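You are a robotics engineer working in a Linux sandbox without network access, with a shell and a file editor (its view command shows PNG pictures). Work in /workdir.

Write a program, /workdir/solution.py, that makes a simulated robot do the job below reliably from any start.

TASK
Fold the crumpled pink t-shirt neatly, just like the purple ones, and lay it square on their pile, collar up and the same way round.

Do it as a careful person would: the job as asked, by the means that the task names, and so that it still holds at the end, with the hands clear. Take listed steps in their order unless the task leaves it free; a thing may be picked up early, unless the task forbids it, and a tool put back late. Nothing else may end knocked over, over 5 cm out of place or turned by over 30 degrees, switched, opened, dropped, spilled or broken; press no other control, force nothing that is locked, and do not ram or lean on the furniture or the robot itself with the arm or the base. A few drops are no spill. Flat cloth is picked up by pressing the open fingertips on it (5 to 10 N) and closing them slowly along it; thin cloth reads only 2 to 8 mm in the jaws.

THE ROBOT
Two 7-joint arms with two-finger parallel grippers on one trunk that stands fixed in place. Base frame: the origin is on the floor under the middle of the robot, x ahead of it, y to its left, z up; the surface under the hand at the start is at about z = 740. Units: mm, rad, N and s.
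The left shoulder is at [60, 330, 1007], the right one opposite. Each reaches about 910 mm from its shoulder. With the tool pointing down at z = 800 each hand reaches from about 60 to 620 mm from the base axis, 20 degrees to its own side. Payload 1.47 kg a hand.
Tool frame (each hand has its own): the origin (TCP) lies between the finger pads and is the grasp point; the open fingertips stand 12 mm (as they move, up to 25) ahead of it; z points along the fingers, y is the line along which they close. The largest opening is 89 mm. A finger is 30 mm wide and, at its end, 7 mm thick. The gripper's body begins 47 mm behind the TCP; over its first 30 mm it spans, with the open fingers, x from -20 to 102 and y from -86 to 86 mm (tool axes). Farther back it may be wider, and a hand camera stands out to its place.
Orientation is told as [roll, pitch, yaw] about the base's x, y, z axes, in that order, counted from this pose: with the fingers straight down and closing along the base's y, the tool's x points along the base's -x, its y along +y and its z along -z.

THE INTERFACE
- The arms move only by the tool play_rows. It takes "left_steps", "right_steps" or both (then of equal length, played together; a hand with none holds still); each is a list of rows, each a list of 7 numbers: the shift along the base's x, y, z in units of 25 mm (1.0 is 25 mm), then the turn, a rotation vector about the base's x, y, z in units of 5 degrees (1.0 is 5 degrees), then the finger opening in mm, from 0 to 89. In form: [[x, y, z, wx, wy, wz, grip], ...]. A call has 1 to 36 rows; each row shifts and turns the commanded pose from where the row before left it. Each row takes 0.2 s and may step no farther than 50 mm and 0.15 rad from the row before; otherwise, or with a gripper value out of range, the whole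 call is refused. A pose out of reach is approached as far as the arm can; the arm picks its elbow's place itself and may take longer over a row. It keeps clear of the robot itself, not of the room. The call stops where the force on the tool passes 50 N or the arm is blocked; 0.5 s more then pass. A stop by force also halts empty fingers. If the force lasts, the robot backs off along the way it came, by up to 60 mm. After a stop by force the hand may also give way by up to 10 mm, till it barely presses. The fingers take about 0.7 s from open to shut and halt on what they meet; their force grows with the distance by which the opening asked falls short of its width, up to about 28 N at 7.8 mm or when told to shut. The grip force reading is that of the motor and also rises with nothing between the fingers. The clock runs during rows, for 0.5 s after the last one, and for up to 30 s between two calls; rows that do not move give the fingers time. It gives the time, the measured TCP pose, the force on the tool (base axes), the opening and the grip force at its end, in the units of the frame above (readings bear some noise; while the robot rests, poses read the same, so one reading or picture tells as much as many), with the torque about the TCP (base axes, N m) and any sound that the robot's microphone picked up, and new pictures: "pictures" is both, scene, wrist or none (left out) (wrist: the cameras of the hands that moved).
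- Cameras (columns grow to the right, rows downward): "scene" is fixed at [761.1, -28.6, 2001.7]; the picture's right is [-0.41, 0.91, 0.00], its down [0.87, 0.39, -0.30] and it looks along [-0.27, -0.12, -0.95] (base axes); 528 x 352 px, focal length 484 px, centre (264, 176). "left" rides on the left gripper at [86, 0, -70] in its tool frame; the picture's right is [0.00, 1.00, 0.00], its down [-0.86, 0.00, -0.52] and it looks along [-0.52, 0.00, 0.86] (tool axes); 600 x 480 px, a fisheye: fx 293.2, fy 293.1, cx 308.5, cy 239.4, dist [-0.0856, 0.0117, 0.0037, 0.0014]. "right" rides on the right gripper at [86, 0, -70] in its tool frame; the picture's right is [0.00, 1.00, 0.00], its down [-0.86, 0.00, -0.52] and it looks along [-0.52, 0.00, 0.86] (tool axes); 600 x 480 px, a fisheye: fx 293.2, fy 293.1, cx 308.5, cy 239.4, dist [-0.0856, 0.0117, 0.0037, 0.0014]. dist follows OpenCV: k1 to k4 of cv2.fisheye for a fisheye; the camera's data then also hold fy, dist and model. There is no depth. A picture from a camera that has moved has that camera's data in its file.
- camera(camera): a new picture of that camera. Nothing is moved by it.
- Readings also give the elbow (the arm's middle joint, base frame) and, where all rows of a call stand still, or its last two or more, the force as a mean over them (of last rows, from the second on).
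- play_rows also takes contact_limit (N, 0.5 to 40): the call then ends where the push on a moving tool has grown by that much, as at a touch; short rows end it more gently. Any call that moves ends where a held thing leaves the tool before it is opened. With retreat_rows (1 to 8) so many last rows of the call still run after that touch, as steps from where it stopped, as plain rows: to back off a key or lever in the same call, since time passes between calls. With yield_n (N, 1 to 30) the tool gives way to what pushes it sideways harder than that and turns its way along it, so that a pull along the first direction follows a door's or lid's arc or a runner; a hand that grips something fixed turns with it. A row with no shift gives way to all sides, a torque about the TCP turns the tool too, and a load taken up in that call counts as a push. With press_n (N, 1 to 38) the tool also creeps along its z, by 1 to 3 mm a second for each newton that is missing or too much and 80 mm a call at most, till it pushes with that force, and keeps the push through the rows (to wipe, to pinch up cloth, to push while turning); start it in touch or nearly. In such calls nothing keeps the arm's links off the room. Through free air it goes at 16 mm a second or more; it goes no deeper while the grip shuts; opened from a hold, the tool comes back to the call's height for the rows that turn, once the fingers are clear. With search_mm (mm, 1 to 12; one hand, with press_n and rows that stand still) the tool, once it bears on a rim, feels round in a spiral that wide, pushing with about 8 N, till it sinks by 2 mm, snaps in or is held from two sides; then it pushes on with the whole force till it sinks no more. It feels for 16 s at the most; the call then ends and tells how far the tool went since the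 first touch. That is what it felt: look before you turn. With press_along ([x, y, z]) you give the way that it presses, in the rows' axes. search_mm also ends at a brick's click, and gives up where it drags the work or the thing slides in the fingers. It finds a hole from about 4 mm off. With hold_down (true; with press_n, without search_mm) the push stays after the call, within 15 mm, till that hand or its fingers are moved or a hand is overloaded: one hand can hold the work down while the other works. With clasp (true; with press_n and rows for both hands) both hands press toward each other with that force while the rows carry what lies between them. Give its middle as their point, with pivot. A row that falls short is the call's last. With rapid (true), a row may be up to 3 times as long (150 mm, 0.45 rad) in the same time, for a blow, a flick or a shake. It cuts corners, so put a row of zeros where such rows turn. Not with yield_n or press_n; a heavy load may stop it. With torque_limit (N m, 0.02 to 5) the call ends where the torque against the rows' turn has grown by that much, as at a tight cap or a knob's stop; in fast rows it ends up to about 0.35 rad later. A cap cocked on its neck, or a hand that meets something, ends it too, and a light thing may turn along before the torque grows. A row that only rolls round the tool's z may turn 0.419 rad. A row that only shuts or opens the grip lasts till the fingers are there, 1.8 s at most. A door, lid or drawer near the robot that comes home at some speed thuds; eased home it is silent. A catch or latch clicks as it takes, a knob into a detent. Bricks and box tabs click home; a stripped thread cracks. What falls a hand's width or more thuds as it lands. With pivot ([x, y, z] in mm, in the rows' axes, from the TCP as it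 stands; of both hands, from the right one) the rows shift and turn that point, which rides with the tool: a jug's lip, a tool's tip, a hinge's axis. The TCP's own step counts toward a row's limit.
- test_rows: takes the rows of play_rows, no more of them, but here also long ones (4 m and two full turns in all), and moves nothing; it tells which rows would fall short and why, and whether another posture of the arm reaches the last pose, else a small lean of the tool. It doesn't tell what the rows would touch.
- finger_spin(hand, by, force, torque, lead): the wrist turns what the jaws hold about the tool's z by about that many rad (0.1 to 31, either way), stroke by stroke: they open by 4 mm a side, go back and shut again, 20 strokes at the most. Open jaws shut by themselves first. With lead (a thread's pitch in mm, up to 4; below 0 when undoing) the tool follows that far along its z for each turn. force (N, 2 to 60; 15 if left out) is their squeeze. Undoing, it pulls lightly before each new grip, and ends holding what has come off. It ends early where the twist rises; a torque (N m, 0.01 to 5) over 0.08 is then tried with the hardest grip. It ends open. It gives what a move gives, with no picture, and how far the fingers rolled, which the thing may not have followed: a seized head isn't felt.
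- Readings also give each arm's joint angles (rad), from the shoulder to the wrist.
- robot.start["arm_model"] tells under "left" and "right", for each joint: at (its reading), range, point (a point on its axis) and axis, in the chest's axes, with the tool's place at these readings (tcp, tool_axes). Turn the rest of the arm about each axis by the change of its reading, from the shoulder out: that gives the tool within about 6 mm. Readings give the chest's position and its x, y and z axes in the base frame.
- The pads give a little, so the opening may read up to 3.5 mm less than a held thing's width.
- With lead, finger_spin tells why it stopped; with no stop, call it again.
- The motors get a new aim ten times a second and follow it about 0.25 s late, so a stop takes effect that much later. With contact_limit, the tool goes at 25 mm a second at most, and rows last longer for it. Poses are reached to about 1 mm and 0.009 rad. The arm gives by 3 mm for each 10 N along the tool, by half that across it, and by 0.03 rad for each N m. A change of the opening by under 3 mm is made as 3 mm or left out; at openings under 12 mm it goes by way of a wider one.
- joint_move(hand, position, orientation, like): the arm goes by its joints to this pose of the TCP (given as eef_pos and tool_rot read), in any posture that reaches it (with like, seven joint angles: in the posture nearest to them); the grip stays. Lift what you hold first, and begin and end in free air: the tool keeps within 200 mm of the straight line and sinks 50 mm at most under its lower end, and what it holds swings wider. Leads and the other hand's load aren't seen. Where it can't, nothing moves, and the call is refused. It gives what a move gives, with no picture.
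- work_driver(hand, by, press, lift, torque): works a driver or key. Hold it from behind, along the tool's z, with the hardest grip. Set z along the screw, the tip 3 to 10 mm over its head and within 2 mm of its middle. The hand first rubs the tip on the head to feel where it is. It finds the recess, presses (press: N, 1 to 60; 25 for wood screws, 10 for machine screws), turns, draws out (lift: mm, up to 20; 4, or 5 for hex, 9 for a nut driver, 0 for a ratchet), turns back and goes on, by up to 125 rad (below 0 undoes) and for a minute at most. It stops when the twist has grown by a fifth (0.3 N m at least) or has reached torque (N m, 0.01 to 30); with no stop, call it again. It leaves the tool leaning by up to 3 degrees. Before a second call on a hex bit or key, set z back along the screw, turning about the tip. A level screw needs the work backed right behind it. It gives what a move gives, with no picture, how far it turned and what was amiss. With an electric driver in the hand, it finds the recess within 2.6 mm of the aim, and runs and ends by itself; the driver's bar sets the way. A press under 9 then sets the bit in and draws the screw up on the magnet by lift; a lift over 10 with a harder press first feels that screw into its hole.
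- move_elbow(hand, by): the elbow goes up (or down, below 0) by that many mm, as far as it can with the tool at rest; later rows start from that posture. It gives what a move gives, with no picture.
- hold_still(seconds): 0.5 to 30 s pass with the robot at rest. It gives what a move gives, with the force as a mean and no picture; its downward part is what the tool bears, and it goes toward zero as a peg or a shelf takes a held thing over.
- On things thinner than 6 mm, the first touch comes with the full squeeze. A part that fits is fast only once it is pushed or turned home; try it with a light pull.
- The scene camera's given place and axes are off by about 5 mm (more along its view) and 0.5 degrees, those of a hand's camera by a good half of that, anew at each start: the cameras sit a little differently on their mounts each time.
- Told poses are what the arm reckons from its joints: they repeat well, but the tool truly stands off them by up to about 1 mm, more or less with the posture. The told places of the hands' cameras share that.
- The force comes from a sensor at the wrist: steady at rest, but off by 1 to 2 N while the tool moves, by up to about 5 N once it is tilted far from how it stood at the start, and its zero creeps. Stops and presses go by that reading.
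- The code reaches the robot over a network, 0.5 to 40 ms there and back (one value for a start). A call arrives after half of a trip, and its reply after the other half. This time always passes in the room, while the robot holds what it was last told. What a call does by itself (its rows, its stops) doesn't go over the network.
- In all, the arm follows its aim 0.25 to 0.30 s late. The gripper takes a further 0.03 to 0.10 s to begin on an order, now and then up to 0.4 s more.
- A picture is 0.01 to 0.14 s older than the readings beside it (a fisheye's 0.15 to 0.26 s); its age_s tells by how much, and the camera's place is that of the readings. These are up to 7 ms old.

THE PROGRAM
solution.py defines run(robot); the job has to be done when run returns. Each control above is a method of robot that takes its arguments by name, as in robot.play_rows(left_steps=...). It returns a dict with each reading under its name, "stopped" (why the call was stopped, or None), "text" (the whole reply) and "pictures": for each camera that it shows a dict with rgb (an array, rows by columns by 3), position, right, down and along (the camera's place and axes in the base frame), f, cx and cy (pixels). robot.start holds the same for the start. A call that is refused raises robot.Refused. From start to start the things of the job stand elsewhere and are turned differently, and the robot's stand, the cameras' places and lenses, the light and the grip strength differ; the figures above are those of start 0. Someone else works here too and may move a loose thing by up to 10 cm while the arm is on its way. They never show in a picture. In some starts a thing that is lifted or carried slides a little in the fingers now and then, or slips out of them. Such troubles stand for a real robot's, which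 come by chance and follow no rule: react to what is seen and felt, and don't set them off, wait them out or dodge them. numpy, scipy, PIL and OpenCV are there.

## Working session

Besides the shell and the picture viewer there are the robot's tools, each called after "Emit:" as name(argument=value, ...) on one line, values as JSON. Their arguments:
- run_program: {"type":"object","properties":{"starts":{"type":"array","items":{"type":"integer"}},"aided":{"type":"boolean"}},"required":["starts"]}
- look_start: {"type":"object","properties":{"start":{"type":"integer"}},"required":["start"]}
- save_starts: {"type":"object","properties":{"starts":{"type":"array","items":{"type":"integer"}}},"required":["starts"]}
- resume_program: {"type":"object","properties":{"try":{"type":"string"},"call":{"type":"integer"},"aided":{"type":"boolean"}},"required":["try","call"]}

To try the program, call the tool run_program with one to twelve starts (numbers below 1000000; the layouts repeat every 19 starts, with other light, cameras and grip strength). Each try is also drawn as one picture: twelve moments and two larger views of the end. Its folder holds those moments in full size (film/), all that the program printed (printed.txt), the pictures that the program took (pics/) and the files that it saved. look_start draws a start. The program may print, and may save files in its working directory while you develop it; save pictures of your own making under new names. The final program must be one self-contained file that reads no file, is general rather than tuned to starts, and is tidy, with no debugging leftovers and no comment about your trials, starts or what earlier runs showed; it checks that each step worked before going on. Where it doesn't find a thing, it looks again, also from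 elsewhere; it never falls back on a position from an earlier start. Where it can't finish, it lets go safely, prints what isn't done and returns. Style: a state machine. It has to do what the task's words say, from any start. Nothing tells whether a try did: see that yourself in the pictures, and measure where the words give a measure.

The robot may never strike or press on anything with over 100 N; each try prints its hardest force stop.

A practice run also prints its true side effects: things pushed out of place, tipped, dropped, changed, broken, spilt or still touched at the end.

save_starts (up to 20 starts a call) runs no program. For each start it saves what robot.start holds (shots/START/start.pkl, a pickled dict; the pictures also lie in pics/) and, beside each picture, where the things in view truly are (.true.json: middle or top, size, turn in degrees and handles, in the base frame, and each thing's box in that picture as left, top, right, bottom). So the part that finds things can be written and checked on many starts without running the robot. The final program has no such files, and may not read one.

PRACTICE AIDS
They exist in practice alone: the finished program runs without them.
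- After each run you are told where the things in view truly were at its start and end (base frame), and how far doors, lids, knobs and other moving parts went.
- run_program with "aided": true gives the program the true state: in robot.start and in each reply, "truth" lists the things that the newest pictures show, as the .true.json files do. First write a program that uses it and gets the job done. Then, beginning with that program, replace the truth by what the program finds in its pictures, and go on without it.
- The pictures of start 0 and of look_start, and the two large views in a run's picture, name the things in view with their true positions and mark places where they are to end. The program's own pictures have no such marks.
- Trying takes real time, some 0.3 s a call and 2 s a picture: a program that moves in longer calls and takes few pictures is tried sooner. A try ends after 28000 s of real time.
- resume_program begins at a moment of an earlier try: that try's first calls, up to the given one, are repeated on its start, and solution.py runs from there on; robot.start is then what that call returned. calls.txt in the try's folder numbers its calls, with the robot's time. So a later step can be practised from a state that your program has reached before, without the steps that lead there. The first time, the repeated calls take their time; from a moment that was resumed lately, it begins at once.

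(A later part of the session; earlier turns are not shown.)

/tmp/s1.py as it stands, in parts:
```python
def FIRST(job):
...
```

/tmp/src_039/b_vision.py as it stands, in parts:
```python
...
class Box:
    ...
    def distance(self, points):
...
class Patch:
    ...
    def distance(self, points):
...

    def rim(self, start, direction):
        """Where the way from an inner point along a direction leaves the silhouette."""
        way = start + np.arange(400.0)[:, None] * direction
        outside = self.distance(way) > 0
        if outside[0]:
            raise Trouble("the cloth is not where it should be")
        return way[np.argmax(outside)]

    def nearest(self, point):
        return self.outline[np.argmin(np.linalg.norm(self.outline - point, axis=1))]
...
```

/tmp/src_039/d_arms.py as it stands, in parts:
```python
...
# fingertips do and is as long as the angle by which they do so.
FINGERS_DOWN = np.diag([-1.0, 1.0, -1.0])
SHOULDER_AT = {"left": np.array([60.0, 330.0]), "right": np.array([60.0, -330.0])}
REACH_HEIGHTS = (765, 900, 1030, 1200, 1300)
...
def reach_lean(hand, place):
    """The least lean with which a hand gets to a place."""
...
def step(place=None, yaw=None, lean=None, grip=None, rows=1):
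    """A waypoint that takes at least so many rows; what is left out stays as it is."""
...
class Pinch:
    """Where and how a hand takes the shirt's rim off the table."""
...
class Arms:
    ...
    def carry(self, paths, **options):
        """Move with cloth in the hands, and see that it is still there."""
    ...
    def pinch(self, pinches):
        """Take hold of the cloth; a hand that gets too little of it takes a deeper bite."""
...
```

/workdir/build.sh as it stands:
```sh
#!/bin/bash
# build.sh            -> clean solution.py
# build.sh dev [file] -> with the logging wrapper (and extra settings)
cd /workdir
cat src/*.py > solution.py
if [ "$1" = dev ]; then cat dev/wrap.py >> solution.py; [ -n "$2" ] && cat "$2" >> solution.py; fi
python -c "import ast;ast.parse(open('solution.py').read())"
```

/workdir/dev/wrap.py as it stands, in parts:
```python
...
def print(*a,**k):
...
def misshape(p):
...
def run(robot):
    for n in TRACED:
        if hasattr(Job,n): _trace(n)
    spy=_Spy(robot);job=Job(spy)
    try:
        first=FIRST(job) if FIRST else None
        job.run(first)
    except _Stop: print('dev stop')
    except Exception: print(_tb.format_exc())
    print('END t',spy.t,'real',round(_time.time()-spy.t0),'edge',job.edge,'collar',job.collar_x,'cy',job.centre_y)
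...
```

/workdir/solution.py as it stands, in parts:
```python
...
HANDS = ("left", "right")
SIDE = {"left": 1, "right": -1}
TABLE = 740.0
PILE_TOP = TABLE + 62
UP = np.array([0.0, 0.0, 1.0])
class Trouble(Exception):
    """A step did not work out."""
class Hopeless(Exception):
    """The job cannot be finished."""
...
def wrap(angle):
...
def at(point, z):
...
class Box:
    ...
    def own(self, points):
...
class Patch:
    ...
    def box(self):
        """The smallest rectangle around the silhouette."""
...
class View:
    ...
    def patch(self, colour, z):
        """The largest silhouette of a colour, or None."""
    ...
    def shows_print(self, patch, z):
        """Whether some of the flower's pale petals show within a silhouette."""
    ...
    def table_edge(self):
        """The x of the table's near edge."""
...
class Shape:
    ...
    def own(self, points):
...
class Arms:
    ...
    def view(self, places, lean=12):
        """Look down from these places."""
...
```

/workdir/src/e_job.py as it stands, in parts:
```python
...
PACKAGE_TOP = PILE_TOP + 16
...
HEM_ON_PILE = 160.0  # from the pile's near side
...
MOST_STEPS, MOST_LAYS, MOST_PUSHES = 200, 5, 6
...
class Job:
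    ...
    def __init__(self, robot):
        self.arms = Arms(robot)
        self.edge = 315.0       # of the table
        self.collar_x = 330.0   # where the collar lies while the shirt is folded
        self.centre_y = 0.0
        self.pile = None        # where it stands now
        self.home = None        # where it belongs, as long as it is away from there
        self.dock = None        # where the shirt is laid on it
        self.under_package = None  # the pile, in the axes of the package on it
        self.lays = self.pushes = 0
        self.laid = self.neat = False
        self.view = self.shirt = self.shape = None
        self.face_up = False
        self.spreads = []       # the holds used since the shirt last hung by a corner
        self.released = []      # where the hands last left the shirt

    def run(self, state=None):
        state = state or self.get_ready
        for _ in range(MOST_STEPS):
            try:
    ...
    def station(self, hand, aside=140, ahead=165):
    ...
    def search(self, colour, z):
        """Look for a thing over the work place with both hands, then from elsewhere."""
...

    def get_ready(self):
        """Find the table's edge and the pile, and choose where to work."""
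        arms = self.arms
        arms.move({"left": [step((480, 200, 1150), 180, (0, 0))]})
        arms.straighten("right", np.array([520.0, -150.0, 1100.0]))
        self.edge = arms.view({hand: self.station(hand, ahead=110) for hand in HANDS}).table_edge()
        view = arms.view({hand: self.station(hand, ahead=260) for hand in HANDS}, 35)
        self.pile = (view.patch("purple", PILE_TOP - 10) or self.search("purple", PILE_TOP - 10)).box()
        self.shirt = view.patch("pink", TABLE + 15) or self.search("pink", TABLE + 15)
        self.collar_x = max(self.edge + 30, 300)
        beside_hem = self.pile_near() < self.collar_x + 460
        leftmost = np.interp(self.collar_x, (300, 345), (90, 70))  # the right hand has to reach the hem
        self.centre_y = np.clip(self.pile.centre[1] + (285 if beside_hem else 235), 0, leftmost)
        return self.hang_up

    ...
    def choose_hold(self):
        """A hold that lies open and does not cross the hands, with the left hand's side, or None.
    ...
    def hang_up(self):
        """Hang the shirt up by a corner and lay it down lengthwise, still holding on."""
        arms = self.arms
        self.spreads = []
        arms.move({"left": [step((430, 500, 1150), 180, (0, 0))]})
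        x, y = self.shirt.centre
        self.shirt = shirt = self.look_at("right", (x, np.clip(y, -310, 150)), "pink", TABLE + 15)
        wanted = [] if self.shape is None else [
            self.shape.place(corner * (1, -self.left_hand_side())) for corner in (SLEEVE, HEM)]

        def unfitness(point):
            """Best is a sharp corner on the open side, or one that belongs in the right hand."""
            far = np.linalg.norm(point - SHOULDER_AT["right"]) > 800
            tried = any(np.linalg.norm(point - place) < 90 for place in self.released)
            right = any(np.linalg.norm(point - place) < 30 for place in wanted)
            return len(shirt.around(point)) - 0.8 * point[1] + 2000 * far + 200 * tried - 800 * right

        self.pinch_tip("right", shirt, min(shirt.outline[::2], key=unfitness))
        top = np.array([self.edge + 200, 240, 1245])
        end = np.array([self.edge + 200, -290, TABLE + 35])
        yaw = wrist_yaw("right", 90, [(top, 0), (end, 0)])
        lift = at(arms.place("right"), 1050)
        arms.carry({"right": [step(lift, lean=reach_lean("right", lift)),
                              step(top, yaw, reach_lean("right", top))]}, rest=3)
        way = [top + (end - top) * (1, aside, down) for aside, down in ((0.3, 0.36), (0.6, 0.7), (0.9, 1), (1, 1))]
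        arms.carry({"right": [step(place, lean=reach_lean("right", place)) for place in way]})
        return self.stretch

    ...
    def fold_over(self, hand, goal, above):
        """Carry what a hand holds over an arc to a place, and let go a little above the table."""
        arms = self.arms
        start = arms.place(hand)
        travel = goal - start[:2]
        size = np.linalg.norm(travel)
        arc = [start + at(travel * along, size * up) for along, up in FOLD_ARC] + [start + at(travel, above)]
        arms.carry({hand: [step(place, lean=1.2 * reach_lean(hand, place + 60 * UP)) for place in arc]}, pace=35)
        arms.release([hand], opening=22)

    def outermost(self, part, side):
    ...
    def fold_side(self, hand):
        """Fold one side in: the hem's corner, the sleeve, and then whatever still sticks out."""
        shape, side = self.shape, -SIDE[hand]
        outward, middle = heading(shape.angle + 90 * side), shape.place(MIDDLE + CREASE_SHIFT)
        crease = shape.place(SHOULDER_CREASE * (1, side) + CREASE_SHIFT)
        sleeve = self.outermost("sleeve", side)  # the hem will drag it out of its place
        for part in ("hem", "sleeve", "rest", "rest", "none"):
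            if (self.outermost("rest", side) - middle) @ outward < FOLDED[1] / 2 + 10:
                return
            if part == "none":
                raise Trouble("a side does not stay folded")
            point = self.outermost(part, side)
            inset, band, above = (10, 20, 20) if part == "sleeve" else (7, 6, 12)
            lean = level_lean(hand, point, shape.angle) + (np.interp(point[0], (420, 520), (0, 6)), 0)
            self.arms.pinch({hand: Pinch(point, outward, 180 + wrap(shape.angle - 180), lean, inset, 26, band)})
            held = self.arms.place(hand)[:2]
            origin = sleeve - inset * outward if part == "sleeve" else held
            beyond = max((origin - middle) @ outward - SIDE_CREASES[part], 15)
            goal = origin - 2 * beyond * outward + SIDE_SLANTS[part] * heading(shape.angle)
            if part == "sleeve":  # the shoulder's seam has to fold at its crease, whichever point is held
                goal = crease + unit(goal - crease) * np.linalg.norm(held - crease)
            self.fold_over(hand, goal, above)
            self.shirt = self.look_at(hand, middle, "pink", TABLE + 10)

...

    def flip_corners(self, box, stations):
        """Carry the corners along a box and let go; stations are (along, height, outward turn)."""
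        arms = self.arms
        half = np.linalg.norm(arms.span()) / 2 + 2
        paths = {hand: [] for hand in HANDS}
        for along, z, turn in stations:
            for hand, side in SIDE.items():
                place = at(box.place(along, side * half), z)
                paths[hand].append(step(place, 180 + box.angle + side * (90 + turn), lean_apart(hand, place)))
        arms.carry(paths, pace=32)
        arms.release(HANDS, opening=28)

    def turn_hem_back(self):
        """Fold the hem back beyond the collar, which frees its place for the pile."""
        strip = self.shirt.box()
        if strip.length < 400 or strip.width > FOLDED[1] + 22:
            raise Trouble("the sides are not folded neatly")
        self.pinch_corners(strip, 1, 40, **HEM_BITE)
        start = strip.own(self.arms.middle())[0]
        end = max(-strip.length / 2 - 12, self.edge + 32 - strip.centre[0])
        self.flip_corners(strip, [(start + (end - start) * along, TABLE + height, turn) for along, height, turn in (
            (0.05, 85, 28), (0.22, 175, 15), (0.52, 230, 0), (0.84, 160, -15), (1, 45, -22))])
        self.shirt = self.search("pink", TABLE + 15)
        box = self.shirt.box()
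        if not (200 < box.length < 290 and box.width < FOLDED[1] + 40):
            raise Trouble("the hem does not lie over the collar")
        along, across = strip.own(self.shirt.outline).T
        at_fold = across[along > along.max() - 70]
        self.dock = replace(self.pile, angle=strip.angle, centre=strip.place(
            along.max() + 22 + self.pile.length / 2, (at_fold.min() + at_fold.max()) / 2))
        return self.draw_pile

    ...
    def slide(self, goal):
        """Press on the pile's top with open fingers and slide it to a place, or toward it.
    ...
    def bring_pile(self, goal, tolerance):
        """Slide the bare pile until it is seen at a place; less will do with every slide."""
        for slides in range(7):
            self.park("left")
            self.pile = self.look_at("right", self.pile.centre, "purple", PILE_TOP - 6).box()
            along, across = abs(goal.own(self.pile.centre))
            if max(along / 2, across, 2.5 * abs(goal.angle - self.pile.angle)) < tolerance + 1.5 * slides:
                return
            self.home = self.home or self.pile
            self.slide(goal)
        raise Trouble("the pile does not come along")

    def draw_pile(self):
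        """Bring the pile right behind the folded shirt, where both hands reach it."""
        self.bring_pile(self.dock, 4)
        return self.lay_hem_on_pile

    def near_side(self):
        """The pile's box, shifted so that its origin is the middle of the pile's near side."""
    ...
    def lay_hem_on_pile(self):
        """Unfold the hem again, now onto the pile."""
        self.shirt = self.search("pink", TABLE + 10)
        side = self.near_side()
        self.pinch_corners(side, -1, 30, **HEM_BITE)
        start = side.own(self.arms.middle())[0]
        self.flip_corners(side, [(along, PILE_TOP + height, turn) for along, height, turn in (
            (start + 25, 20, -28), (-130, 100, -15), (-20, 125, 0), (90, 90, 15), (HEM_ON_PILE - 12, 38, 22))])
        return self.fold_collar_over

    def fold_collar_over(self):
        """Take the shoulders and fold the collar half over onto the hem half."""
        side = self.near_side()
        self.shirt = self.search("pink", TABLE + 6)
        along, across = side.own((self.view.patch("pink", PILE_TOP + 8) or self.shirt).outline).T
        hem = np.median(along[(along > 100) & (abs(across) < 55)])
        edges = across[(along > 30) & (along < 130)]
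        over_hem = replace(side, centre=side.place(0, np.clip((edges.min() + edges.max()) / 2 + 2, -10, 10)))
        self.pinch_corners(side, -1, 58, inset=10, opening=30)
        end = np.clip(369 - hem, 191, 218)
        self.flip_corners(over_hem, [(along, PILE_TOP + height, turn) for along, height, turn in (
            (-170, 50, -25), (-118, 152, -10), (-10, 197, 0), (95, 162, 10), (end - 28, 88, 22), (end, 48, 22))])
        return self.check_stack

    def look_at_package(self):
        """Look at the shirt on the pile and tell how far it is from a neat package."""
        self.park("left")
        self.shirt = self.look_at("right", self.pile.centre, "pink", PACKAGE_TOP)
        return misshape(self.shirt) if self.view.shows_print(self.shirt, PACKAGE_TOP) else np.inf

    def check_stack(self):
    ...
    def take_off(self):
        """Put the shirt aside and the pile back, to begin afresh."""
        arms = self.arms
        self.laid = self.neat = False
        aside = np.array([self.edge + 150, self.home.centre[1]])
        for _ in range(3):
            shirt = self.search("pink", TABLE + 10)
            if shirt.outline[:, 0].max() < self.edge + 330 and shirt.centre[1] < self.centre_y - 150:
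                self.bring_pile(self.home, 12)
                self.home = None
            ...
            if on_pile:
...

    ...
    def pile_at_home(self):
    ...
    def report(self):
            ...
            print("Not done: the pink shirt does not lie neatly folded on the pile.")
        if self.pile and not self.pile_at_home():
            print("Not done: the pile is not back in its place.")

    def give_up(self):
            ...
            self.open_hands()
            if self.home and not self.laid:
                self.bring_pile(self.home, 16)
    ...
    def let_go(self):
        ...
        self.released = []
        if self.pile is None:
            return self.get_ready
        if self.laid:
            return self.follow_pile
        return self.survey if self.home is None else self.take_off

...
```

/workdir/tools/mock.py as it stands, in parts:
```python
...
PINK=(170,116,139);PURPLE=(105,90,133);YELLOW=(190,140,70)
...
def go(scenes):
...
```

```bash
cd /workdir; python - <<'E'
p='src/e_job.py';s=open(p).read()
def rep(a,b,n=1):
    global s
    assert s.count(a)==n,(a,s.count(a))
    s=s.replace(a,b)
rep('''        self.edge = 315.0       # of the table
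        self.collar_x = 330.0   # where the collar lies while the shirt is folded
        self.centre_y = 0.0
        self.pile = None        # where it stands now
        self.home = None        # where it belongs, as long as it is away from there
        self.dock = None        # where the shirt is laid on it
        self.under_package = None  # the pile, in the axes of the package on it
        self.lays = self.pushes = 0
        self.laid = self.neat = False
        self.view = self.shirt = self.shape = None
        self.face_up = False
        self.spreads = []       # the holds used since the shirt last hung by a corner
        self.released = []      # where the hands last left the shirt

    def run(self, state=None):
        state = state or self.get_ready
''','''        self.edge = None           # the x of the table's near edge
        self.collar_x = 330.0      # the work place: where the collar lies while the shirt is folded
        self.centre_y = 0.0
        self.pile = None           # where it stands now
        self.home = None           # where it belongs
        self.dock = None           # where the shirt is laid on it
        self.under_package = None  # the pile, in the axes of the package on it
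        self.view = self.shirt = self.shape = None
        self.face_up = self.pile_drawn = self.laid = self.neat = False
        self.lays = self.pushes = 0
        self.spreads = []          # the holds used since the shirt last hung by a corner
        self.released = []         # where the hands last left the shirt

    def run(self):
        state = self.get_ready
''')
rep('''    def get_ready(self):
''','''    def find_edge(self):
        for ahead in (110, 60, 180):
            edge = self.arms.view({hand: self.station(hand, ahead=ahead) for hand in HANDS}).table_edge()
            if edge < 450:
                return edge
        raise Hopeless("the table's edge is not in sight")

    def get_ready(self):
''')
rep('''        self.edge = arms.view({hand: self.station(hand, ahead=110) for hand in HANDS}).table_edge()
''','''        self.edge = self.find_edge()
''')
rep('''            along, across = abs(goal.own(self.pile.centre))
''','''            self.home = self.home or self.pile
            along, across = abs(goal.own(self.pile.centre))
''')
rep('''            self.home = self.home or self.pile
            self.slide(goal)
''','''            self.slide(goal)
''')
rep('''        self.bring_pile(self.dock, 4)
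''','''        self.pile_drawn = True
        self.bring_pile(self.dock, 4)
''')
rep('''        self.shirt = self.search("pink", TABLE + 10)
        side = self.near_side()
''','''        self.shirt = self.search("pink", TABLE + 10)
        pile = self.view.patch("purple", PILE_TOP - 6)
        if pile is None or np.linalg.norm(pile.box().centre - self.pile.centre) > 25:
            return self.draw_pile
        side = self.near_side()
''')
rep('''        hem = np.median(along[(along > 100) & (abs(across) < 55)])
        edges = across[(along > 30) & (along < 130)]
''','''        hem, edges = along[(along > 100) & (abs(across) < 55)], across[(along > 30) & (along < 130)]
        if not len(hem) or not len(edges):
            raise Trouble("the hem does not lie on the pile")
''')
rep("end = np.clip(369 - hem, 191, 218)","end = np.clip(369 - np.median(hem), 191, 218)")
rep('''        """Look at the shirt on the pile and tell how far it is from a neat package."""''',
'''        """Look at the shirt and tell how far it is from a neat package that covers the pile."""''')
rep('''        return misshape(self.shirt) if self.view.shows_print(self.shirt, PACKAGE_TOP) else np.inf
''','''        if self.view.patch("purple", PILE_TOP) or not self.view.shows_print(self.shirt, PACKAGE_TOP):
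            return np.inf
        return misshape(self.shirt)
''')
rep('''        aside = np.array([self.edge + 150, self.home.centre[1]])
''','''        self.home = self.home or self.pile
        aside = np.array([self.edge + 150, self.home.centre[1]])
''')
rep('''                self.home = None
''','''                self.pile_drawn = False
''')
rep('''        home = self.home or self.pile
        return np.linalg.norm(home.centre - self.pile.centre) < 38 and abs(home.angle - self.pile.angle) < 20
''','''        shift, turn = self.pile.centre - self.home.centre, self.pile.angle - self.home.angle
        return np.linalg.norm(shift) < 38 and abs(turn) < 20
''')
rep("if self.pile and not self.pile_at_home():","if self.home and not self.pile_at_home():")
rep("if self.home and not self.laid:","if self.home and self.pile_drawn and not self.laid:")
rep("return self.survey if self.home is None else self.take_off","return self.take_off if self.pile_drawn else self.survey")
rep('''        if self.pile is None:
            return self.get_ready''','''        if self.shirt is None:
            return self.get_ready''')
open(p,'w').write(s)

p='dev/wrap.py';s=open(p).read()
rep('''        first=FIRST(job) if FIRST else None
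        job.run(first)''','''        if FIRST: job.get_ready=FIRST(job)
        job.run()''')
open(p,'w').write(s)
E
./build.sh; python - <<'E'
import ast,re
src=open('/workdir/solution.py').read();t=ast.parse(src)
names=[]
for n in ast.walk(t):
    if isinstance(n,(ast.FunctionDef,ast.ClassDef)): names.append(n.name)
for n in t.body:
    if isinstance(n,ast.Assign):
        for x in ast.walk(n.targets[0]):
            if isinstance(x,ast.Name): names.append(x.id)
for n in sorted(set(names)):
    if len(re.findall(r'\b'+n+r'\b',src))<2: print('unused',n)
print([ (i+1,len(l)) for i,l in enumerate(src.split('\n')) if len(l)>110])
E
grep -n "\.rim(" solution.py; python -m pyflakes solution.py 2>&1 | head
```

```text
unused FINGERS_DOWN
[(814, 115), (910, 113), (935, 112), (995, 116), (1072, 111), (1087, 113)]
python3.13: No module named pyflakes
```

```bash
cd /workdir; python - <<'E'
def edit(p,pairs):
    s=open(p).read()
    for a,b in pairs:
        assert s.count(a)==1,(a,s.count(a))
        s=s.replace(a,b)
    open(p,'w').write(s)
edit('src/d_arms.py',[("FINGERS_DOWN = np.diag([-1.0, 1.0, -1.0])\n","")])
edit('src/b_vision.py',[('''    def rim(self, start, direction):
        """Where the way from an inner point along a direction leaves the silhouette."""
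        way = start + np.arange(400.0)[:, None] * direction
        outside = self.distance(way) > 0
        if outside[0]:
            raise Trouble("the cloth is not where it should be")
        return way[np.argmax(outside)]

''','')])
edit('src/e_job.py',[
('''        way = [top + (end - top) * (1, aside, down) for aside, down in ((0.3, 0.36), (0.6, 0.7), (0.9, 1), (1, 1))]
''','''        way = [top + (end - top) * (1, aside, down)
               for aside, down in ((0.3, 0.36), (0.6, 0.7), (0.9, 1), (1, 1))]
'''),
('''        arms.carry({hand: [step(place, lean=1.2 * reach_lean(hand, place + 60 * UP)) for place in arc]}, pace=35)
''','''        arms.carry({hand: [step(place, lean=1.2 * reach_lean(hand, place + 60 * UP)) for place in arc]},
                   pace=35)
'''),
('''            self.arms.pinch({hand: Pinch(point, outward, 180 + wrap(shape.angle - 180), lean, inset, 26, band)})
''','''            yaw = 180 + wrap(shape.angle - 180)
            self.arms.pinch({hand: Pinch(point, outward, yaw, lean, inset, opening=26, band=band)})
'''),
('''        self.flip_corners(strip, [(start + (end - start) * along, TABLE + height, turn) for along, height, turn in (
            (0.05, 85, 28), (0.22, 175, 15), (0.52, 230, 0), (0.84, 160, -15), (1, 45, -22))])
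''','''        arc = ((0.05, 85, 28), (0.22, 175, 15), (0.52, 230, 0), (0.84, 160, -15), (1, 45, -22))
        self.flip_corners(strip, TABLE, [(start + (end - start) * share, *rest) for share, *rest in arc])
'''),
('''    def flip_corners(self, box, stations):
        """Carry the corners along a box and let go; stations are (along, height, outward turn)."""''',
'''    def flip_corners(self, box, level, stations):
        """Carry the corners along a box and let go; stations are (along, above level, outward turn)."""'''),
('''        for along, z, turn in stations:
            for hand, side in SIDE.items():
                place = at(box.place(along, side * half), z)
''','''        for along, height, turn in stations:
            for hand, side in SIDE.items():
                place = at(box.place(along, side * half), level + height)
'''),
('''        self.flip_corners(side, [(along, PILE_TOP + height, turn) for along, height, turn in (
            (start + 25, 20, -28), (-130, 100, -15), (-20, 125, 0), (90, 90, 15), (HEM_ON_PILE - 12, 38, 22))])
''','''        self.flip_corners(side, PILE_TOP, [(start + 25, 20, -28), (-130, 100, -15), (-20, 125, 0),
                                           (90, 90, 15), (HEM_ON_PILE - 12, 38, 22)])
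'''),
('''        self.flip_corners(over_hem, [(along, PILE_TOP + height, turn) for along, height, turn in (
            (-170, 50, -25), (-118, 152, -10), (-10, 197, 0), (95, 162, 10), (end - 28, 88, 22), (end, 48, 22))])
''','''        self.flip_corners(over_hem, PILE_TOP, [(-170, 50, -25), (-118, 152, -10), (-10, 197, 0),
                                               (95, 162, 10), (end - 28, 88, 22), (end, 48, 22)])
'''),
])
E
./build.sh; awk 'length>110{print FILENAME": "FNR}' solution.py; sed -n '/# -* the job/,$p' solution.py | sed -n 1,175p
```

```text
# ---------------------------------------------------------------- the job

PACKAGE_TOP = PILE_TOP + 16
SIDE_CREASES = {"hem": 80, "sleeve": 92, "rest": 82}  # from the middle line; the sides give a little later
SIDE_SLANTS = {"hem": 10, "sleeve": 14, "rest": 0}    # how far toward the collar each part is folded
SHOULDER_CREASE = np.array([402.0, 102.0])
CREASE_SHIFT = np.array([0.0, 5.0])  # toward the side that is folded first, which creeps inward
HEM_ON_PILE = 160.0  # from the pile's near side
HEM_BITE = dict(inset=15, opening=42, thickness=2.2)  # it has to catch the folded sides too
CORNER_TURN = 32.0  # of the fingers' line from the strip's length, at its corners
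CORNER_REACH = 838.0  # from the shoulder; farther out the hand would lean its camera onto the table
PRESS_REACH = 885.0  # the farthest x at which the right hand presses on the pile
PUSH_LEAN = 19.0
LEFT_HAND_PUSHES_TO = -262.0  # the y of the pile
MOST_STEPS, MOST_LAYS, MOST_PUSHES = 200, 5, 6
FOLD_ARC = ((0.22, 0.3), (0.58, 0.55), (0.85, 0.33))  # shares of a fold's travel: along, up


@dataclass
class Hold:
    """A pair of places on the shirt's rim by which two hands can spread it."""
    point: np.ndarray    # the one at +v; the other is its mirror image
    outward: np.ndarray


BY_SLEEVES = Hold(np.array([367.0, 165.0]), unit([0.85, 0.53]))
BY_SHOULDERS = Hold(np.array([394.0, 120.0]), unit([0.9, 0.43]))
BY_HEM = Hold(HEM, unit([-1, 1]))


class Job:
    """The state machine: each state does one step and returns the next state."""

    def __init__(self, robot):
        self.arms = Arms(robot)
        self.edge = None           # the x of the table's near edge
        self.collar_x = 330.0      # the work place: where the collar lies while the shirt is folded
        self.centre_y = 0.0
        self.pile = None           # where it stands now
        self.home = None           # where it belongs
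        self.dock = None           # where the shirt is laid on it
        self.under_package = None  # the pile, in the axes of the package on it
        self.view = self.shirt = self.shape = None
        self.face_up = self.pile_drawn = self.laid = self.neat = False
        self.lays = self.pushes = 0
        self.spreads = []          # the holds used since the shirt last hung by a corner
        self.released = []         # where the hands last left the shirt

    def run(self):
        state = self.get_ready
        for _ in range(MOST_STEPS):
            try:
                state = state()
            except (Trouble, self.arms.robot.Refused) as trouble:
                print("Trouble:", trouble)
                state = self.let_go
            except Hopeless as reason:
                print("Trouble:", reason)
                break
            if state is None:
                return
        self.give_up()

    # ------------------------------------------------------------ looking

    def station(self, hand, aside=140, ahead=165):
        return np.array([self.collar_x + ahead, self.centre_y + SIDE[hand] * aside, 1220])

    def untwist(self):
        """Straighten wound-up arms, well stretched out: drawn in, they would swing the elbow out."""
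        places = {hand: np.array([610, self.centre_y + 250 * side, 1020]) for hand, side in SIDE.items()}
        for hand in HANDS:
            if self.arms.twisted(hand):
                self.arms.move({other: [step(places[other], 180, (0, 0))] for other in HANDS})
                self.arms.straighten(hand, places[hand])

    def park(self, hand):
        self.untwist()
        self.arms.move({hand: [step(self.station(hand, 310, 150), 180, (0, 0))]})

    def search(self, colour, z):
        """Look for a thing over the work place with both hands, then from elsewhere."""
        self.untwist()
        for ahead, shift, lean in ((165, 0, 12), (260, 0, 35), (200, 220, 20), (220, -100, 20)):
            self.view = self.arms.view(
                {hand: self.station(hand, ahead=ahead) + (0, shift, 0) for hand in HANDS}, lean)
            patch = self.view.patch(colour, z)
            if patch is not None:
                return patch
        raise Hopeless(f"no {colour} t-shirt is in sight")

    def look_at(self, hand, point, colour, z):
        """The silhouette of a thing, seen by one hand from above where it should be."""
        back, lean = (np.interp(point[0], (650, 850), ends) for ends in ((65, 110), (14, 30)))
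        height = np.interp(point[0], (650, 850), (1190, 1100))
        self.view = self.arms.view({hand: (np.clip(point[0] - back, 420, 760), point[1], height)}, lean)
        patch = self.view.patch(colour, z)
        return self.search(colour, z) if patch is None else patch

    def find_edge(self):
        for ahead in (110, 60, 180):
            edge = self.arms.view({hand: self.station(hand, ahead=ahead) for hand in HANDS}).table_edge()
            if edge < 450:
                return edge
        raise Hopeless("the table's edge is not in sight")

    def get_ready(self):
        """Find the table's edge and the pile, and choose where to work."""
        arms = self.arms
        arms.move({"left": [step((480, 200, 1150), 180, (0, 0))]})
        arms.straighten("right", np.array([520.0, -150.0, 1100.0]))
        self.edge = self.find_edge()
        view = arms.view({hand: self.station(hand, ahead=260) for hand in HANDS}, 35)
        self.pile = (view.patch("purple", PILE_TOP - 10) or self.search("purple", PILE_TOP - 10)).box()
        self.shirt = view.patch("pink", TABLE + 15) or self.search("pink", TABLE + 15)
        self.collar_x = max(self.edge + 30, 300)
        beside_hem = self.pile_near() < self.collar_x + 460
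        leftmost = np.interp(self.collar_x, (300, 345), (90, 70))  # the right hand has to reach the hem
        self.centre_y = np.clip(self.pile.centre[1] + (285 if beside_hem else 235), 0, leftmost)
        return self.hang_up

    def pile_near(self):
        return self.pile.place(-self.pile.length / 2)[0]

    # ------------------------------------------------------------ unfolding

    def survey(self):
        """Look at the shirt and choose how to get it flatter."""
        self.shirt = self.search("pink", TABLE + 5)
        self.shape = shape = fit_shape(self.shirt, bool(self.spreads))
        self.face_up = self.view.shows_print(self.shirt, TABLE + 5)
        if not shape.flat and shape.misfit > 8:
            self.shape = None
            return self.hang_up
        in_place = (shape.collar_near(6) and -30 < shape.x - self.collar_x - 220 < 16
                    and -30 < shape.y - self.centre_y < 20)
        leeway = max(len(self.spreads) - 3, 0)
        smooth = (shape.body_misfit < 11 + 1.3 * leeway and shape.hem_misfit < 25 + 2 * leeway
                  and shape.sleeve_misfit < 28 + 7 * leeway)
        if shape.flat and not self.face_up and in_place and smooth:
            return self.fold_right_side
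        return self.spread if self.choose_hold() else self.hang_up

    def left_hand_side(self):
        """The side (sign of v) that the left hand must hold to lay the shirt face down."""
        return 1 if self.face_up == (self.shape.beyond(FLOWER) < 0) else -1

    def choose_hold(self):
        """A hold that lies open and does not cross the hands, with the left hand's side, or None.

        The two ends take turns, since each frees what the other has pleated or tucked in.
        Where no flower shows, it may be hidden, so the hands may also take the other sides.
        """
        shape = self.shape

        def shows(own, tolerance):
            return all(abs(self.shirt.distance(shape.place(own * (1, v)))[0]) < tolerance for v in (1, -1))

        def uncovered(own):
            return all(shape.alone(own * (1, v)) or abs(shape.beyond(own * (1, v))) < 25 for v in (1, -1))

        collar_near = shape.collar_near(90) and (shape.flat or shows(NECK, 20) and uncovered(NECK))
        holds = [hold for hold, free in (
            (BY_SLEEVES, collar_near and shape.flat and shows(BY_SLEEVES.point, 12)),
            (BY_SHOULDERS, collar_near and shows(BY_SHOULDERS.point, 20)),
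            (BY_HEM, shows(HEM, 110 if shape.flat else 28) and uncovered(HEM))) if free]
        if self.spreads and self.spreads[-1] is not BY_HEM:
            holds.reverse()
        wanted = self.left_hand_side()
        for side in (wanted,) if self.face_up else (wanted, -wanted):
            for hold in holds:
                span = shape.place(hold.point * (1, side)) - shape.place(hold.point * (1, -side))
                if np.linalg.norm(span) > 190 and abs(wrap(bearing(span) - 90)) < 75:
                    return hold, side
        return None
```

```bash
cd /workdir; cat tools/mock.py
```

```text
"""Kinematics-free mock with a drawn shirt: catches plain errors only."""
import sys,os,pickle,copy; sys.path.insert(0,'/workdir/tools')
import numpy as np, geo, cv2
from scipy.spatial.transform import Rotation as Rot
class Refused(Exception): pass
CAM=geo.load_pic('/workdir/runs/012_start2/pics/069_left.png')
UV=np.dstack(np.meshgrid(np.arange(600),np.arange(480)))
RAYS=geo.ray({**CAM,'right':[1,0,0],'down':[0,1,0],'along':[0,0,1]},UV)
class Mock:
    Refused=Refused
    def __init__(s,scenes):
        s.start=pickle.load(open('/workdir/shots/2/start.pkl','rb'));s.r={k:v for k,v in s.start.items() if k not in('pictures','truth')};s.scenes=list(scenes);s.r['text']='';s.r['stopped']=None
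    def pic(s,h):
        R=Rot.from_euler('xyz',s.r[h+'_tool_rot']).as_matrix()@np.diag([-1.,1,-1]);c=dict(CAM)
        A=np.array([[0,1,0],[-0.857,0,-0.515],[-0.515,0,0.857]])@R.T;c['right'],c['down'],c['along']=A;c['position']=np.array(s.r[h+'_eef_pos'])+R@[86,0,-70]
        d=RAYS@A;im=np.zeros((480,600,3),np.uint8)
        def plane(z): return (c['position']+d*((z-c['position'][2])/np.minimum(d[...,2],-1e-3))[...,None])[...,:2]
        P=plane(742);im[:]=(150,150,150);im[P[...,0]<315]=(150,90,40)
        for poly,z,col in s.scenes[0]:
            M=np.zeros((1400,1400),np.uint8)
            for q in poly: cv2.fillPoly(M,[np.round(np.array(q)[:,::-1]+(700,0)).astype(np.int32)],1)
            P=plane(z).astype(np.float32);im[cv2.remap(M,P[...,1]+700,P[...,0],0)>0]=col
        c['rgb']=im;return c
    def out(s,pic):
        r=copy.deepcopy(s.r);r['pictures']={h:s.pic(h) for h in('left','right')} if pic!='none' else {}
        return r
    def play_rows(s,pictures='none',**kw):
        n=None;opened=False
        for h in('left','right'):
            rows=kw.get(h+'_steps')
            if rows is None: continue
            assert 1<=len(rows)<=36 and n in(None,len(rows));n=len(rows)
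            for r in rows:
                assert all(type(v) is float and np.isfinite(v) for v in r),r
                k=3 if kw.get('rapid') else 1
                assert np.linalg.norm(r[:3])*25<=50*k and np.radians(np.linalg.norm(r[3:6])*5)<=0.15*k,r
                s.r[h+'_eef_pos']=(np.array(s.r[h+'_eef_pos'])+25*np.array(r[:3])).tolist()
                s.r[h+'_tool_rot']=(Rot.from_rotvec(np.array(r[3:6])*5,degrees=True)*Rot.from_euler('xyz',s.r[h+'_tool_rot'])).as_euler('xyz').tolist()
                opened|=s.r[h+'_grip_width']==5 and r[6]>5;s.r[h+'_grip_width']=max(r[6],5.0)
        if opened and len(s.scenes)>1: s.scenes.pop(0)
        d=np.subtract(s.r['left_eef_pos'],s.r['right_eef_pos']);d/=np.linalg.norm(d)
        s.r['t']+=0.2*n+0.5;s.r['right_contact_force']=d.round(1).tolist();s.r['left_contact_force']=(-d).round(1).tolist()
        return s.out(pictures)
    def joint_move(s,hand,position,orientation,like):
        s.r[hand+'_eef_pos']=position;s.r[hand+'_tool_rot']=orientation;s.r['t']+=2
        return s.out('none')
    def test_rows(s,**kw): return {'text':'every row is in reach','stopped':None}
os.chdir('/tmp');ns={};exec(open('/workdir/solution.py').read(),ns)
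PINK=(170,116,139);PURPLE=(105,90,133);YELLOW=(190,140,70)
def box(x0,x1,y0,y1): return [(x0,y0),(x1,y0),(x1,y1),(x0,y1)]
def pile(x=941,y=-194): return [([box(x-110,x+110,y-90,y+90)],802,PURPLE),([box(x-52,x-32,y-10,y+10)],802,YELLOW)]
def petals(f,z): return [([box(f[0]+d-2,f[0]+d+2,f[1]-30,f[1]+30) for d in(-30,0,30)],z,(200,195,200))]
def shirt(*a,flower=False,clip=None):
    s=ns['Shape'](*a);O=ns['FLAT'].outline-ns['PATTERN_OFFSET'];b=s.beyond(O)>0
    if clip: O=np.c_[O[:,0],np.clip(O[:,1],*[np.interp(O[:,0],(0,300),c) for c in clip])]
    return [([s.place(O[k]) for k in(b,~b) if k.any()],744,PINK)]+petals(s.place(ns['FLOWER']),745)*flower
def go(scenes):
    ns['run'](Mock(scenes));print(open('/tmp/log.txt').read())
_play=Mock.play_rows
def play(s,**kw):
    r=_play(s,**kw)
    for h in('left','right'):
        rows=kw.get(h+'_steps',[])
        if len(rows)>12 and max(abs(x[2]) for x in rows)<0.1 and s.r[h+'_eef_pos'][2]<850 and rows[-1][6]>60 and len(s.scenes)>1: s.scenes.pop(0)
    return r
Mock.play_rows=play
if __name__=='__main__':
    F=(585,60,180,0,400);pk=[([box(335,570,-33,153)],755,PINK)]
    on=lambda x,y:[([box(x-112,x+100,y-93,y+93)]+[box(x,x+114,y+d-3,y+d+3) for d in(-51,51)],824,PINK)]+petals((x-40,y),825)
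    strip=[([box(400,590,-33,153)],745,PINK),([box(590,770,-33,153)],810,PINK)]
    tail=[pile()+pk,pile(705,60)+pk,pile(705,60)+strip,pile(705,60)+on(705,60),pile(705,-190)+on(705,-190),pile()+on(941,-194)]
    first=[pile()+x for x in([([[(450,-280),(600,-200),(560,150),(480,100)]],744,PINK)],shirt(590,0,0,0,98,flower=True),shirt(620,0,218,139,52),shirt(*F),
        shirt(*F,clip=((-300,-300),(160,93))),shirt(*F,clip=((-300,-300),(93,93))),shirt(*F,clip=((-160,-93),(93,93))),shirt(*F,clip=((-93,-93),(93,93))))]
    if len(sys.argv)>1:
        def FIRST(job):
            job.pile=ns['Box'](np.array([941,-194.]),0,220,181);job.centre_y=60;job.shirt=job.search('pink',750);return job.turn_hem_back
        ns['FIRST']=FIRST
    go((first[-1:] if len(sys.argv)>1 else first)+tail)
```

```bash
cd /workdir; python - <<'E'
def edit(p,pairs):
    s=open(p).read()
    for a,b in pairs:
        assert s.count(a)==1,(a,s.count(a))
        s=s.replace(a,b)
    open(p,'w').write(s)
edit('src/e_job.py',[("MOST_STEPS, MOST_LAYS, MOST_PUSHES = 200, 5, 6","MOST_STEPS, MOST_SPREADS, MOST_LAYS, MOST_PUSHES = 220, 13, 5, 6"),
("        return self.spread if self.choose_hold() else self.hang_up","        return self.spread if len(self.spreads) < MOST_SPREADS and self.choose_hold() else self.hang_up")])
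s=open('tools/mock.py').read()
a=s.index("    for h in('left','right'):\n        rows=kw.get(h+'_steps',[])");b=s.index("    return r\nMock.play_rows")
s=s[:a]+"    if (kw.get('press_n')==9 and kw['right_steps'][-1][6]>60 or 'contact_limit' in kw) and len(s.scenes)>1: s.scenes.pop(0)\n"+s[b:]
s=s.replace("tail=[pile()+pk,pile(705,60)+pk,","tail=[pile()+pk,pile(880)+pk,pile(705,60)+pk,")
s=s.replace("F=(585,60,180,0,400)","F=(570,50,180,0,400)")
s=s.replace("    go((first[-1:]","""    if 'redo' in sys.argv:
        heap=[([box(400,520,-280,-140)],760,PINK)]
        tail=tail[:4]+[pile(705,60)+on(705,110),pile(705,60)+heap,pile(880)+heap,pile()+heap]
        ns['STOP_AT']=('hang_up',)
    go((first[-1:]""")
open('tools/mock.py','w').write(s)
E
./build.sh dev; for a in "" "back redo"; do timeout 500 python tools/mock.py $a 2>&1 | grep -v "^#\|border\|box" | tr '\n' '|' | cut -c1-1500; echo; done
```

```text
== get_ready|== hang_up|== stretch|== hang_and_lay [700  40] -1 305 |== survey|   fit [592.0, 0.0, 360.0, 0.0, 94.0, 0.4, 3.1, 3.1, 5.0] area 106220.0|== spread|== hang_and_lay [786.  38.] -1 427.0  0|== survey|   fit [621.9, -0.2, 218.4, 138.5, 49.8, 0.6, 2.8, 2.4, 6.9] area 91948.0|== spread|== hang_and_lay [389.  38.] 1 394.0  35|== survey|   fit [569.9, 50.5, 180.0, 0.0, 400.0, 1.1, 2.4, 3.6, 2.7] area 141160.0|== fold_right_side|== fold_left_side|== turn_hem_back|== draw_pile|== lay_hem_on_pile|== fold_collar_over|== check_stack|   MIS 3 size 230 190 tips [3.0, -1.0] fill 94|   CHECK far,left / near,right [[1.0, 0.0], [-1.0, 0.0]] neat True|== return_pile|== follow_pile|   MIS 3 size 230 190 tips [1.0, -1.0] fill 94|== return_pile|== follow_pile|   MIS 3 size 230 190 tips [3.0, -3.0] fill 94|== return_pile|== finish|END t 301.49999999999994 real 7 edge 316.0 collar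 346.0 cy 38.0||

== turn_hem_back|Traceback (most recent call last):|  File "<string>", line 1296, in run|  File "<string>", line 657, in run|  File "<string>", line 1265, in g|  File "<string>", line 988, in turn_hem_back|TypeError: unsupported operand type(s) for +: 'NoneType' and 'int'||END t 16.599999999999998 real 0 edge None collar 330.0 cy 60||
```

```bash
cd /workdir; sed -i "s/job.centre_y=60;/job.centre_y=60;job.edge=315;/" tools/mock.py; timeout 500 python tools/mock.py back redo 2>&1 | grep -v "^#\|border\|box" | tr '\n' '|' | cut -c1-1500; echo; ./build.sh; grep -n "open(\|_Spy\|truth" solution.py; cp -r src /tmp/src_040
```

```text
== turn_hem_back|== draw_pile|== lay_hem_on_pile|== fold_collar_over|== check_stack|   CHECK far,left / near,right [[1.0, 52.0], [-1.0, -50.0]] neat False|== take_off|== survey|   fit [301.8, -129.4, 178.8, 270.8, -2.1, 14.2, 13.1, 293.6, 268.9] area 17868.0|== hang_up|dev stop|END t 188.39999999999995 real 4 edge 315 collar 330.0 cy 60||
```

Emit:
run_program(starts=[88,89,90,91,92,93,94,95,96,97,98,99])

```text
start 88: the program ran to its end; ended at 356 s after 141 calls; force stops 0; side effects: none; picture: runs/040_start88/film.png
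truly, at the start (base frame, mm): pink t-shirt middle [649.0, -162.0, 772.0], its own corners (two of the hem, then the upper outer ends) [[634.0, -209.0, 741.0], [635.0, -144.0, 741.0], [630.0, -77.0, 741.0], [689.0, -225.0, 741.0]], the middle of its top edge [645.0, -118.0, 779.0], 18% lying open
truly, at the end (base frame, mm): pink t-shirt middle [918.0, -190.0, 816.0], its own corners (two of the hem, then the upper outer ends) [[980.0, -171.0, 810.0], [964.0, -224.0, 814.0], [948.0, -158.0, 836.0], [889.0, -126.0, 815.0]], the middle of its top edge [1035.0, -189.0, 804.0], 28% lying open

start 89: the program ran to its end; ended at 537 s after 210 calls; force stops 0; side effects: none; picture: runs/040_start89/film.png
truly, at the start (base frame, mm): pink t-shirt middle [593.0, -144.0, 772.0], its own corners (two of the hem, then the upper outer ends) [[570.0, -188.0, 741.0], [582.0, -124.0, 741.0], [589.0, -57.0, 741.0], [621.0, -214.0, 741.0]], the middle of its top edge [597.0, -101.0, 779.0], 18% lying open
truly, at the end (base frame, mm): pink t-shirt middle [812.0, -187.0, 817.0], its own corners (two of the hem, then the upper outer ends) [[873.0, -163.0, 826.0], [874.0, -199.0, 819.0], [838.0, -146.0, 838.0], [773.0, -113.0, 813.0]], the middle of its top edge [914.0, -191.0, 804.0], 25% lying open

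start 90: the program ran to its end; ended at 376 s after 140 calls; force stops 0; side effects: none; picture: runs/040_start90/film.png
truly, at the start (base frame, mm): pink t-shirt middle [671.0, -324.0, 772.0], its own corners (two of the hem, then the upper outer ends) [[665.0, -374.0, 741.0], [654.0, -309.0, 741.0], [638.0, -244.0, 741.0], [721.0, -380.0, 741.0]], the middle of its top edge [660.0, -282.0, 779.0], 18% lying open
truly, at the end (base frame, mm): pink t-shirt middle [919.0, -241.0, 818.0], its own corners (two of the hem, then the upper outer ends) [[974.0, -233.0, 813.0], [978.0, -270.0, 809.0], [916.0, -271.0, 811.0], [906.0, -204.0, 819.0]], the middle of its top edge [1039.0, -244.0, 804.0], 28% lying open
Trouble: stopped in row 22 (left hand): the force on the tool changed by as much as was asked; the commanded pose now lies on the row's line, as far along as the tool got

start 91: the program ran to its end; ended at 310 s after 115 calls; force stops 0; side effects: none; picture: runs/040_start91/film.png
truly, at the start (base frame, mm): pink t-shirt middle [568.0, -331.0, 772.0], its own corners (two of the hem, then the upper outer ends) [[570.0, -381.0, 741.0], [549.0, -319.0, 741.0], [521.0, -258.0, 741.0], [627.0, -377.0, 741.0]], the middle of its top edge [550.0, -291.0, 779.0], 19% lying open
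truly, at the end (base frame, mm): pink t-shirt middle [824.0, -236.0, 819.0], its own corners (two of the hem, then the upper outer ends) [[854.0, -254.0, 811.0], [852.0, -263.0, 814.0], [861.0, -190.0, 832.0], [804.0, -184.0, 811.0]], the middle of its top edge [944.0, -243.0, 803.0], 27% lying open

start 92: the program ran to its end; ended at 408 s after 162 calls; force stops 0; side effects: none; picture: runs/040_start92/film.png
truly, at the start (base frame, mm): pink t-shirt middle [574.0, -363.0, 772.0], its own corners (two of the hem, then the upper outer ends) [[552.0, -407.0, 741.0], [563.0, -343.0, 741.0], [568.0, -276.0, 741.0], [604.0, -432.0, 741.0]], the middle of its top edge [577.0, -319.0, 779.0], 19% lying open
truly, at the end (base frame, mm): pink t-shirt middle [824.0, -285.0, 819.0], its own corners (two of the hem, then the upper outer ends) [[867.0, -281.0, 810.0], [860.0, -303.0, 816.0], [872.0, -237.0, 831.0], [806.0, -240.0, 811.0]], the middle of its top edge [931.0, -278.0, 808.0], 26% lying open

start 93: the program ran to its end; ended at 346 s after 134 calls; force stops 0; side effects: none; picture: runs/040_start93/film.png
truly, at the start (base frame, mm): pink t-shirt middle [683.0, -121.0, 772.0], its own corners (two of the hem, then the upper outer ends) [[685.0, -171.0, 741.0], [664.0, -109.0, 741.0], [636.0, -48.0, 741.0], [742.0, -167.0, 741.0]], the middle of its top edge [665.0, -81.0, 779.0], 19% lying open
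truly, at the end (base frame, mm): pink t-shirt middle [918.0, -141.0, 818.0], its own corners (two of the hem, then the upper outer ends) [[972.0, -138.0, 814.0], [971.0, -173.0, 810.0], [955.0, -93.0, 828.0], [873.0, -100.0, 822.0]], the middle of its top edge [1034.0, -151.0, 804.0], 27% lying open

start 94: the program ran to its end; ended at 382 s after 148 calls; force stops 0; side effects: none; picture: runs/040_start94/film.png
truly, at the start (base frame, mm): pink t-shirt middle [623.0, -333.0, 772.0], its own corners (two of the hem, then the upper outer ends) [[598.0, -376.0, 741.0], [613.0, -313.0, 741.0], [622.0, -246.0, 741.0], [648.0, -404.0, 741.0]], the middle of its top edge [628.0, -290.0, 779.0], 19% lying open
truly, at the end (base frame, mm): pink t-shirt middle [868.0, -241.0, 818.0], its own corners (two of the hem, then the upper outer ends) [[926.0, -224.0, 826.0], [917.0, -241.0, 817.0], [906.0, -245.0, 819.0], [864.0, -224.0, 813.0]], the middle of its top edge [989.0, -247.0, 804.0], 28% lying open

start 95: the program ran to its end; ended at 399 s after 157 calls; force stops 0; side effects: none; picture: runs/040_start95/film.png
truly, at the start (base frame, mm): pink t-shirt middle [659.0, -186.0, 772.0], its own corners (two of the hem, then the upper outer ends) [[641.0, -232.0, 741.0], [646.0, -167.0, 741.0], [645.0, -100.0, 741.0], [695.0, -252.0, 741.0]], the middle of its top edge [657.0, -142.0, 779.0], 19% lying open
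truly, at the end (base frame, mm): pink t-shirt middle [870.0, -132.0, 817.0], its own corners (two of the hem, then the upper outer ends) [[935.0, -122.0, 823.0], [943.0, -145.0, 815.0], [892.0, -165.0, 811.0], [817.0, -67.0, 812.0]], the middle of its top edge [981.0, -129.0, 804.0], 27% lying open

start 96: the program ran to its end; ended at 457 s after 169 calls; force stops 0; side effects: none; picture: runs/040_start96/film.png
truly, at the start (base frame, mm): pink t-shirt middle [657.0, -220.0, 772.0], its own corners (two of the hem, then the upper outer ends) [[644.0, -268.0, 741.0], [642.0, -203.0, 741.0], [635.0, -136.0, 741.0], [699.0, -282.0, 741.0]], the middle of its top edge [651.0, -177.0, 779.0], 18% lying open
truly, at the end (base frame, mm): pink t-shirt middle [874.0, -129.0, 820.0], its own corners (two of the hem, then the upper outer ends) [[910.0, -119.0, 823.0], [914.0, -131.0, 825.0], [873.0, -175.0, 813.0], [841.0, -90.0, 812.0]], the middle of its top edge [981.0, -124.0, 804.0], 25% lying open

start 97: the program ran to its end; ended at 2257 s after 906 calls; force stops 0; side effects: none; picture: runs/040_start97/film.png
truly, at the start (base frame, mm): pink t-shirt middle [669.0, -165.0, 773.0], its own corners (two of the hem, then the upper outer ends) [[655.0, -212.0, 741.0], [655.0, -147.0, 741.0], [647.0, -80.0, 741.0], [711.0, -227.0, 741.0]], the middle of its top edge [664.0, -121.0, 779.0], 19% lying open
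truly, at the end (base frame, mm): pink t-shirt middle [925.0, -199.0, 817.0], its own corners (two of the hem, then the upper outer ends) [[962.0, -187.0, 811.0], [960.0, -227.0, 812.0], [978.0, -157.0, 831.0], [896.0, -125.0, 813.0]], the middle of its top edge [1054.0, -199.0, 802.0], 29% lying open

start 98: the program ran to its end; ended at 358 s after 132 calls; force stops 0; side effects: none; picture: runs/040_start98/film.png
truly, at the start (base frame, mm): pink t-shirt middle [554.0, -276.0, 772.0], its own corners (two of the hem, then the upper outer ends) [[520.0, -313.0, 741.0], [548.0, -254.0, 741.0], [572.0, -191.0, 741.0], [563.0, -351.0, 741.0]], the middle of its top edge [568.0, -235.0, 779.0], 18% lying open
truly, at the end (base frame, mm): pink t-shirt middle [815.0, -197.0, 817.0], its own corners (two of the hem, then the upper outer ends) [[850.0, -176.0, 812.0], [863.0, -219.0, 812.0], [820.0, -197.0, 818.0], [808.0, -170.0, 820.0]], the middle of its top edge [944.0, -197.0, 804.0], 31% lying open

start 99: the program ran to its end; ended at 770 s after 304 calls; force stops 0; side effects: none; picture: runs/040_start99/film.png
truly, at the start (base frame, mm): pink t-shirt middle [613.0, -184.0, 772.0], its own corners (two of the hem, then the upper outer ends) [[609.0, -234.0, 741.0], [596.0, -170.0, 741.0], [576.0, -105.0, 741.0], [666.0, -237.0, 741.0]], the middle of its top edge [600.0, -143.0, 779.0], 18% lying open
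truly, at the end (base frame, mm): pink t-shirt middle [871.0, -191.0, 816.0], its own corners (two of the hem, then the upper outer ends) [[914.0, -175.0, 821.0], [909.0, -213.0, 812.0], [883.0, -206.0, 810.0], [857.0, -94.0, 817.0]], the middle of its top edge [991.0, -192.0, 808.0], 30% lying open
```

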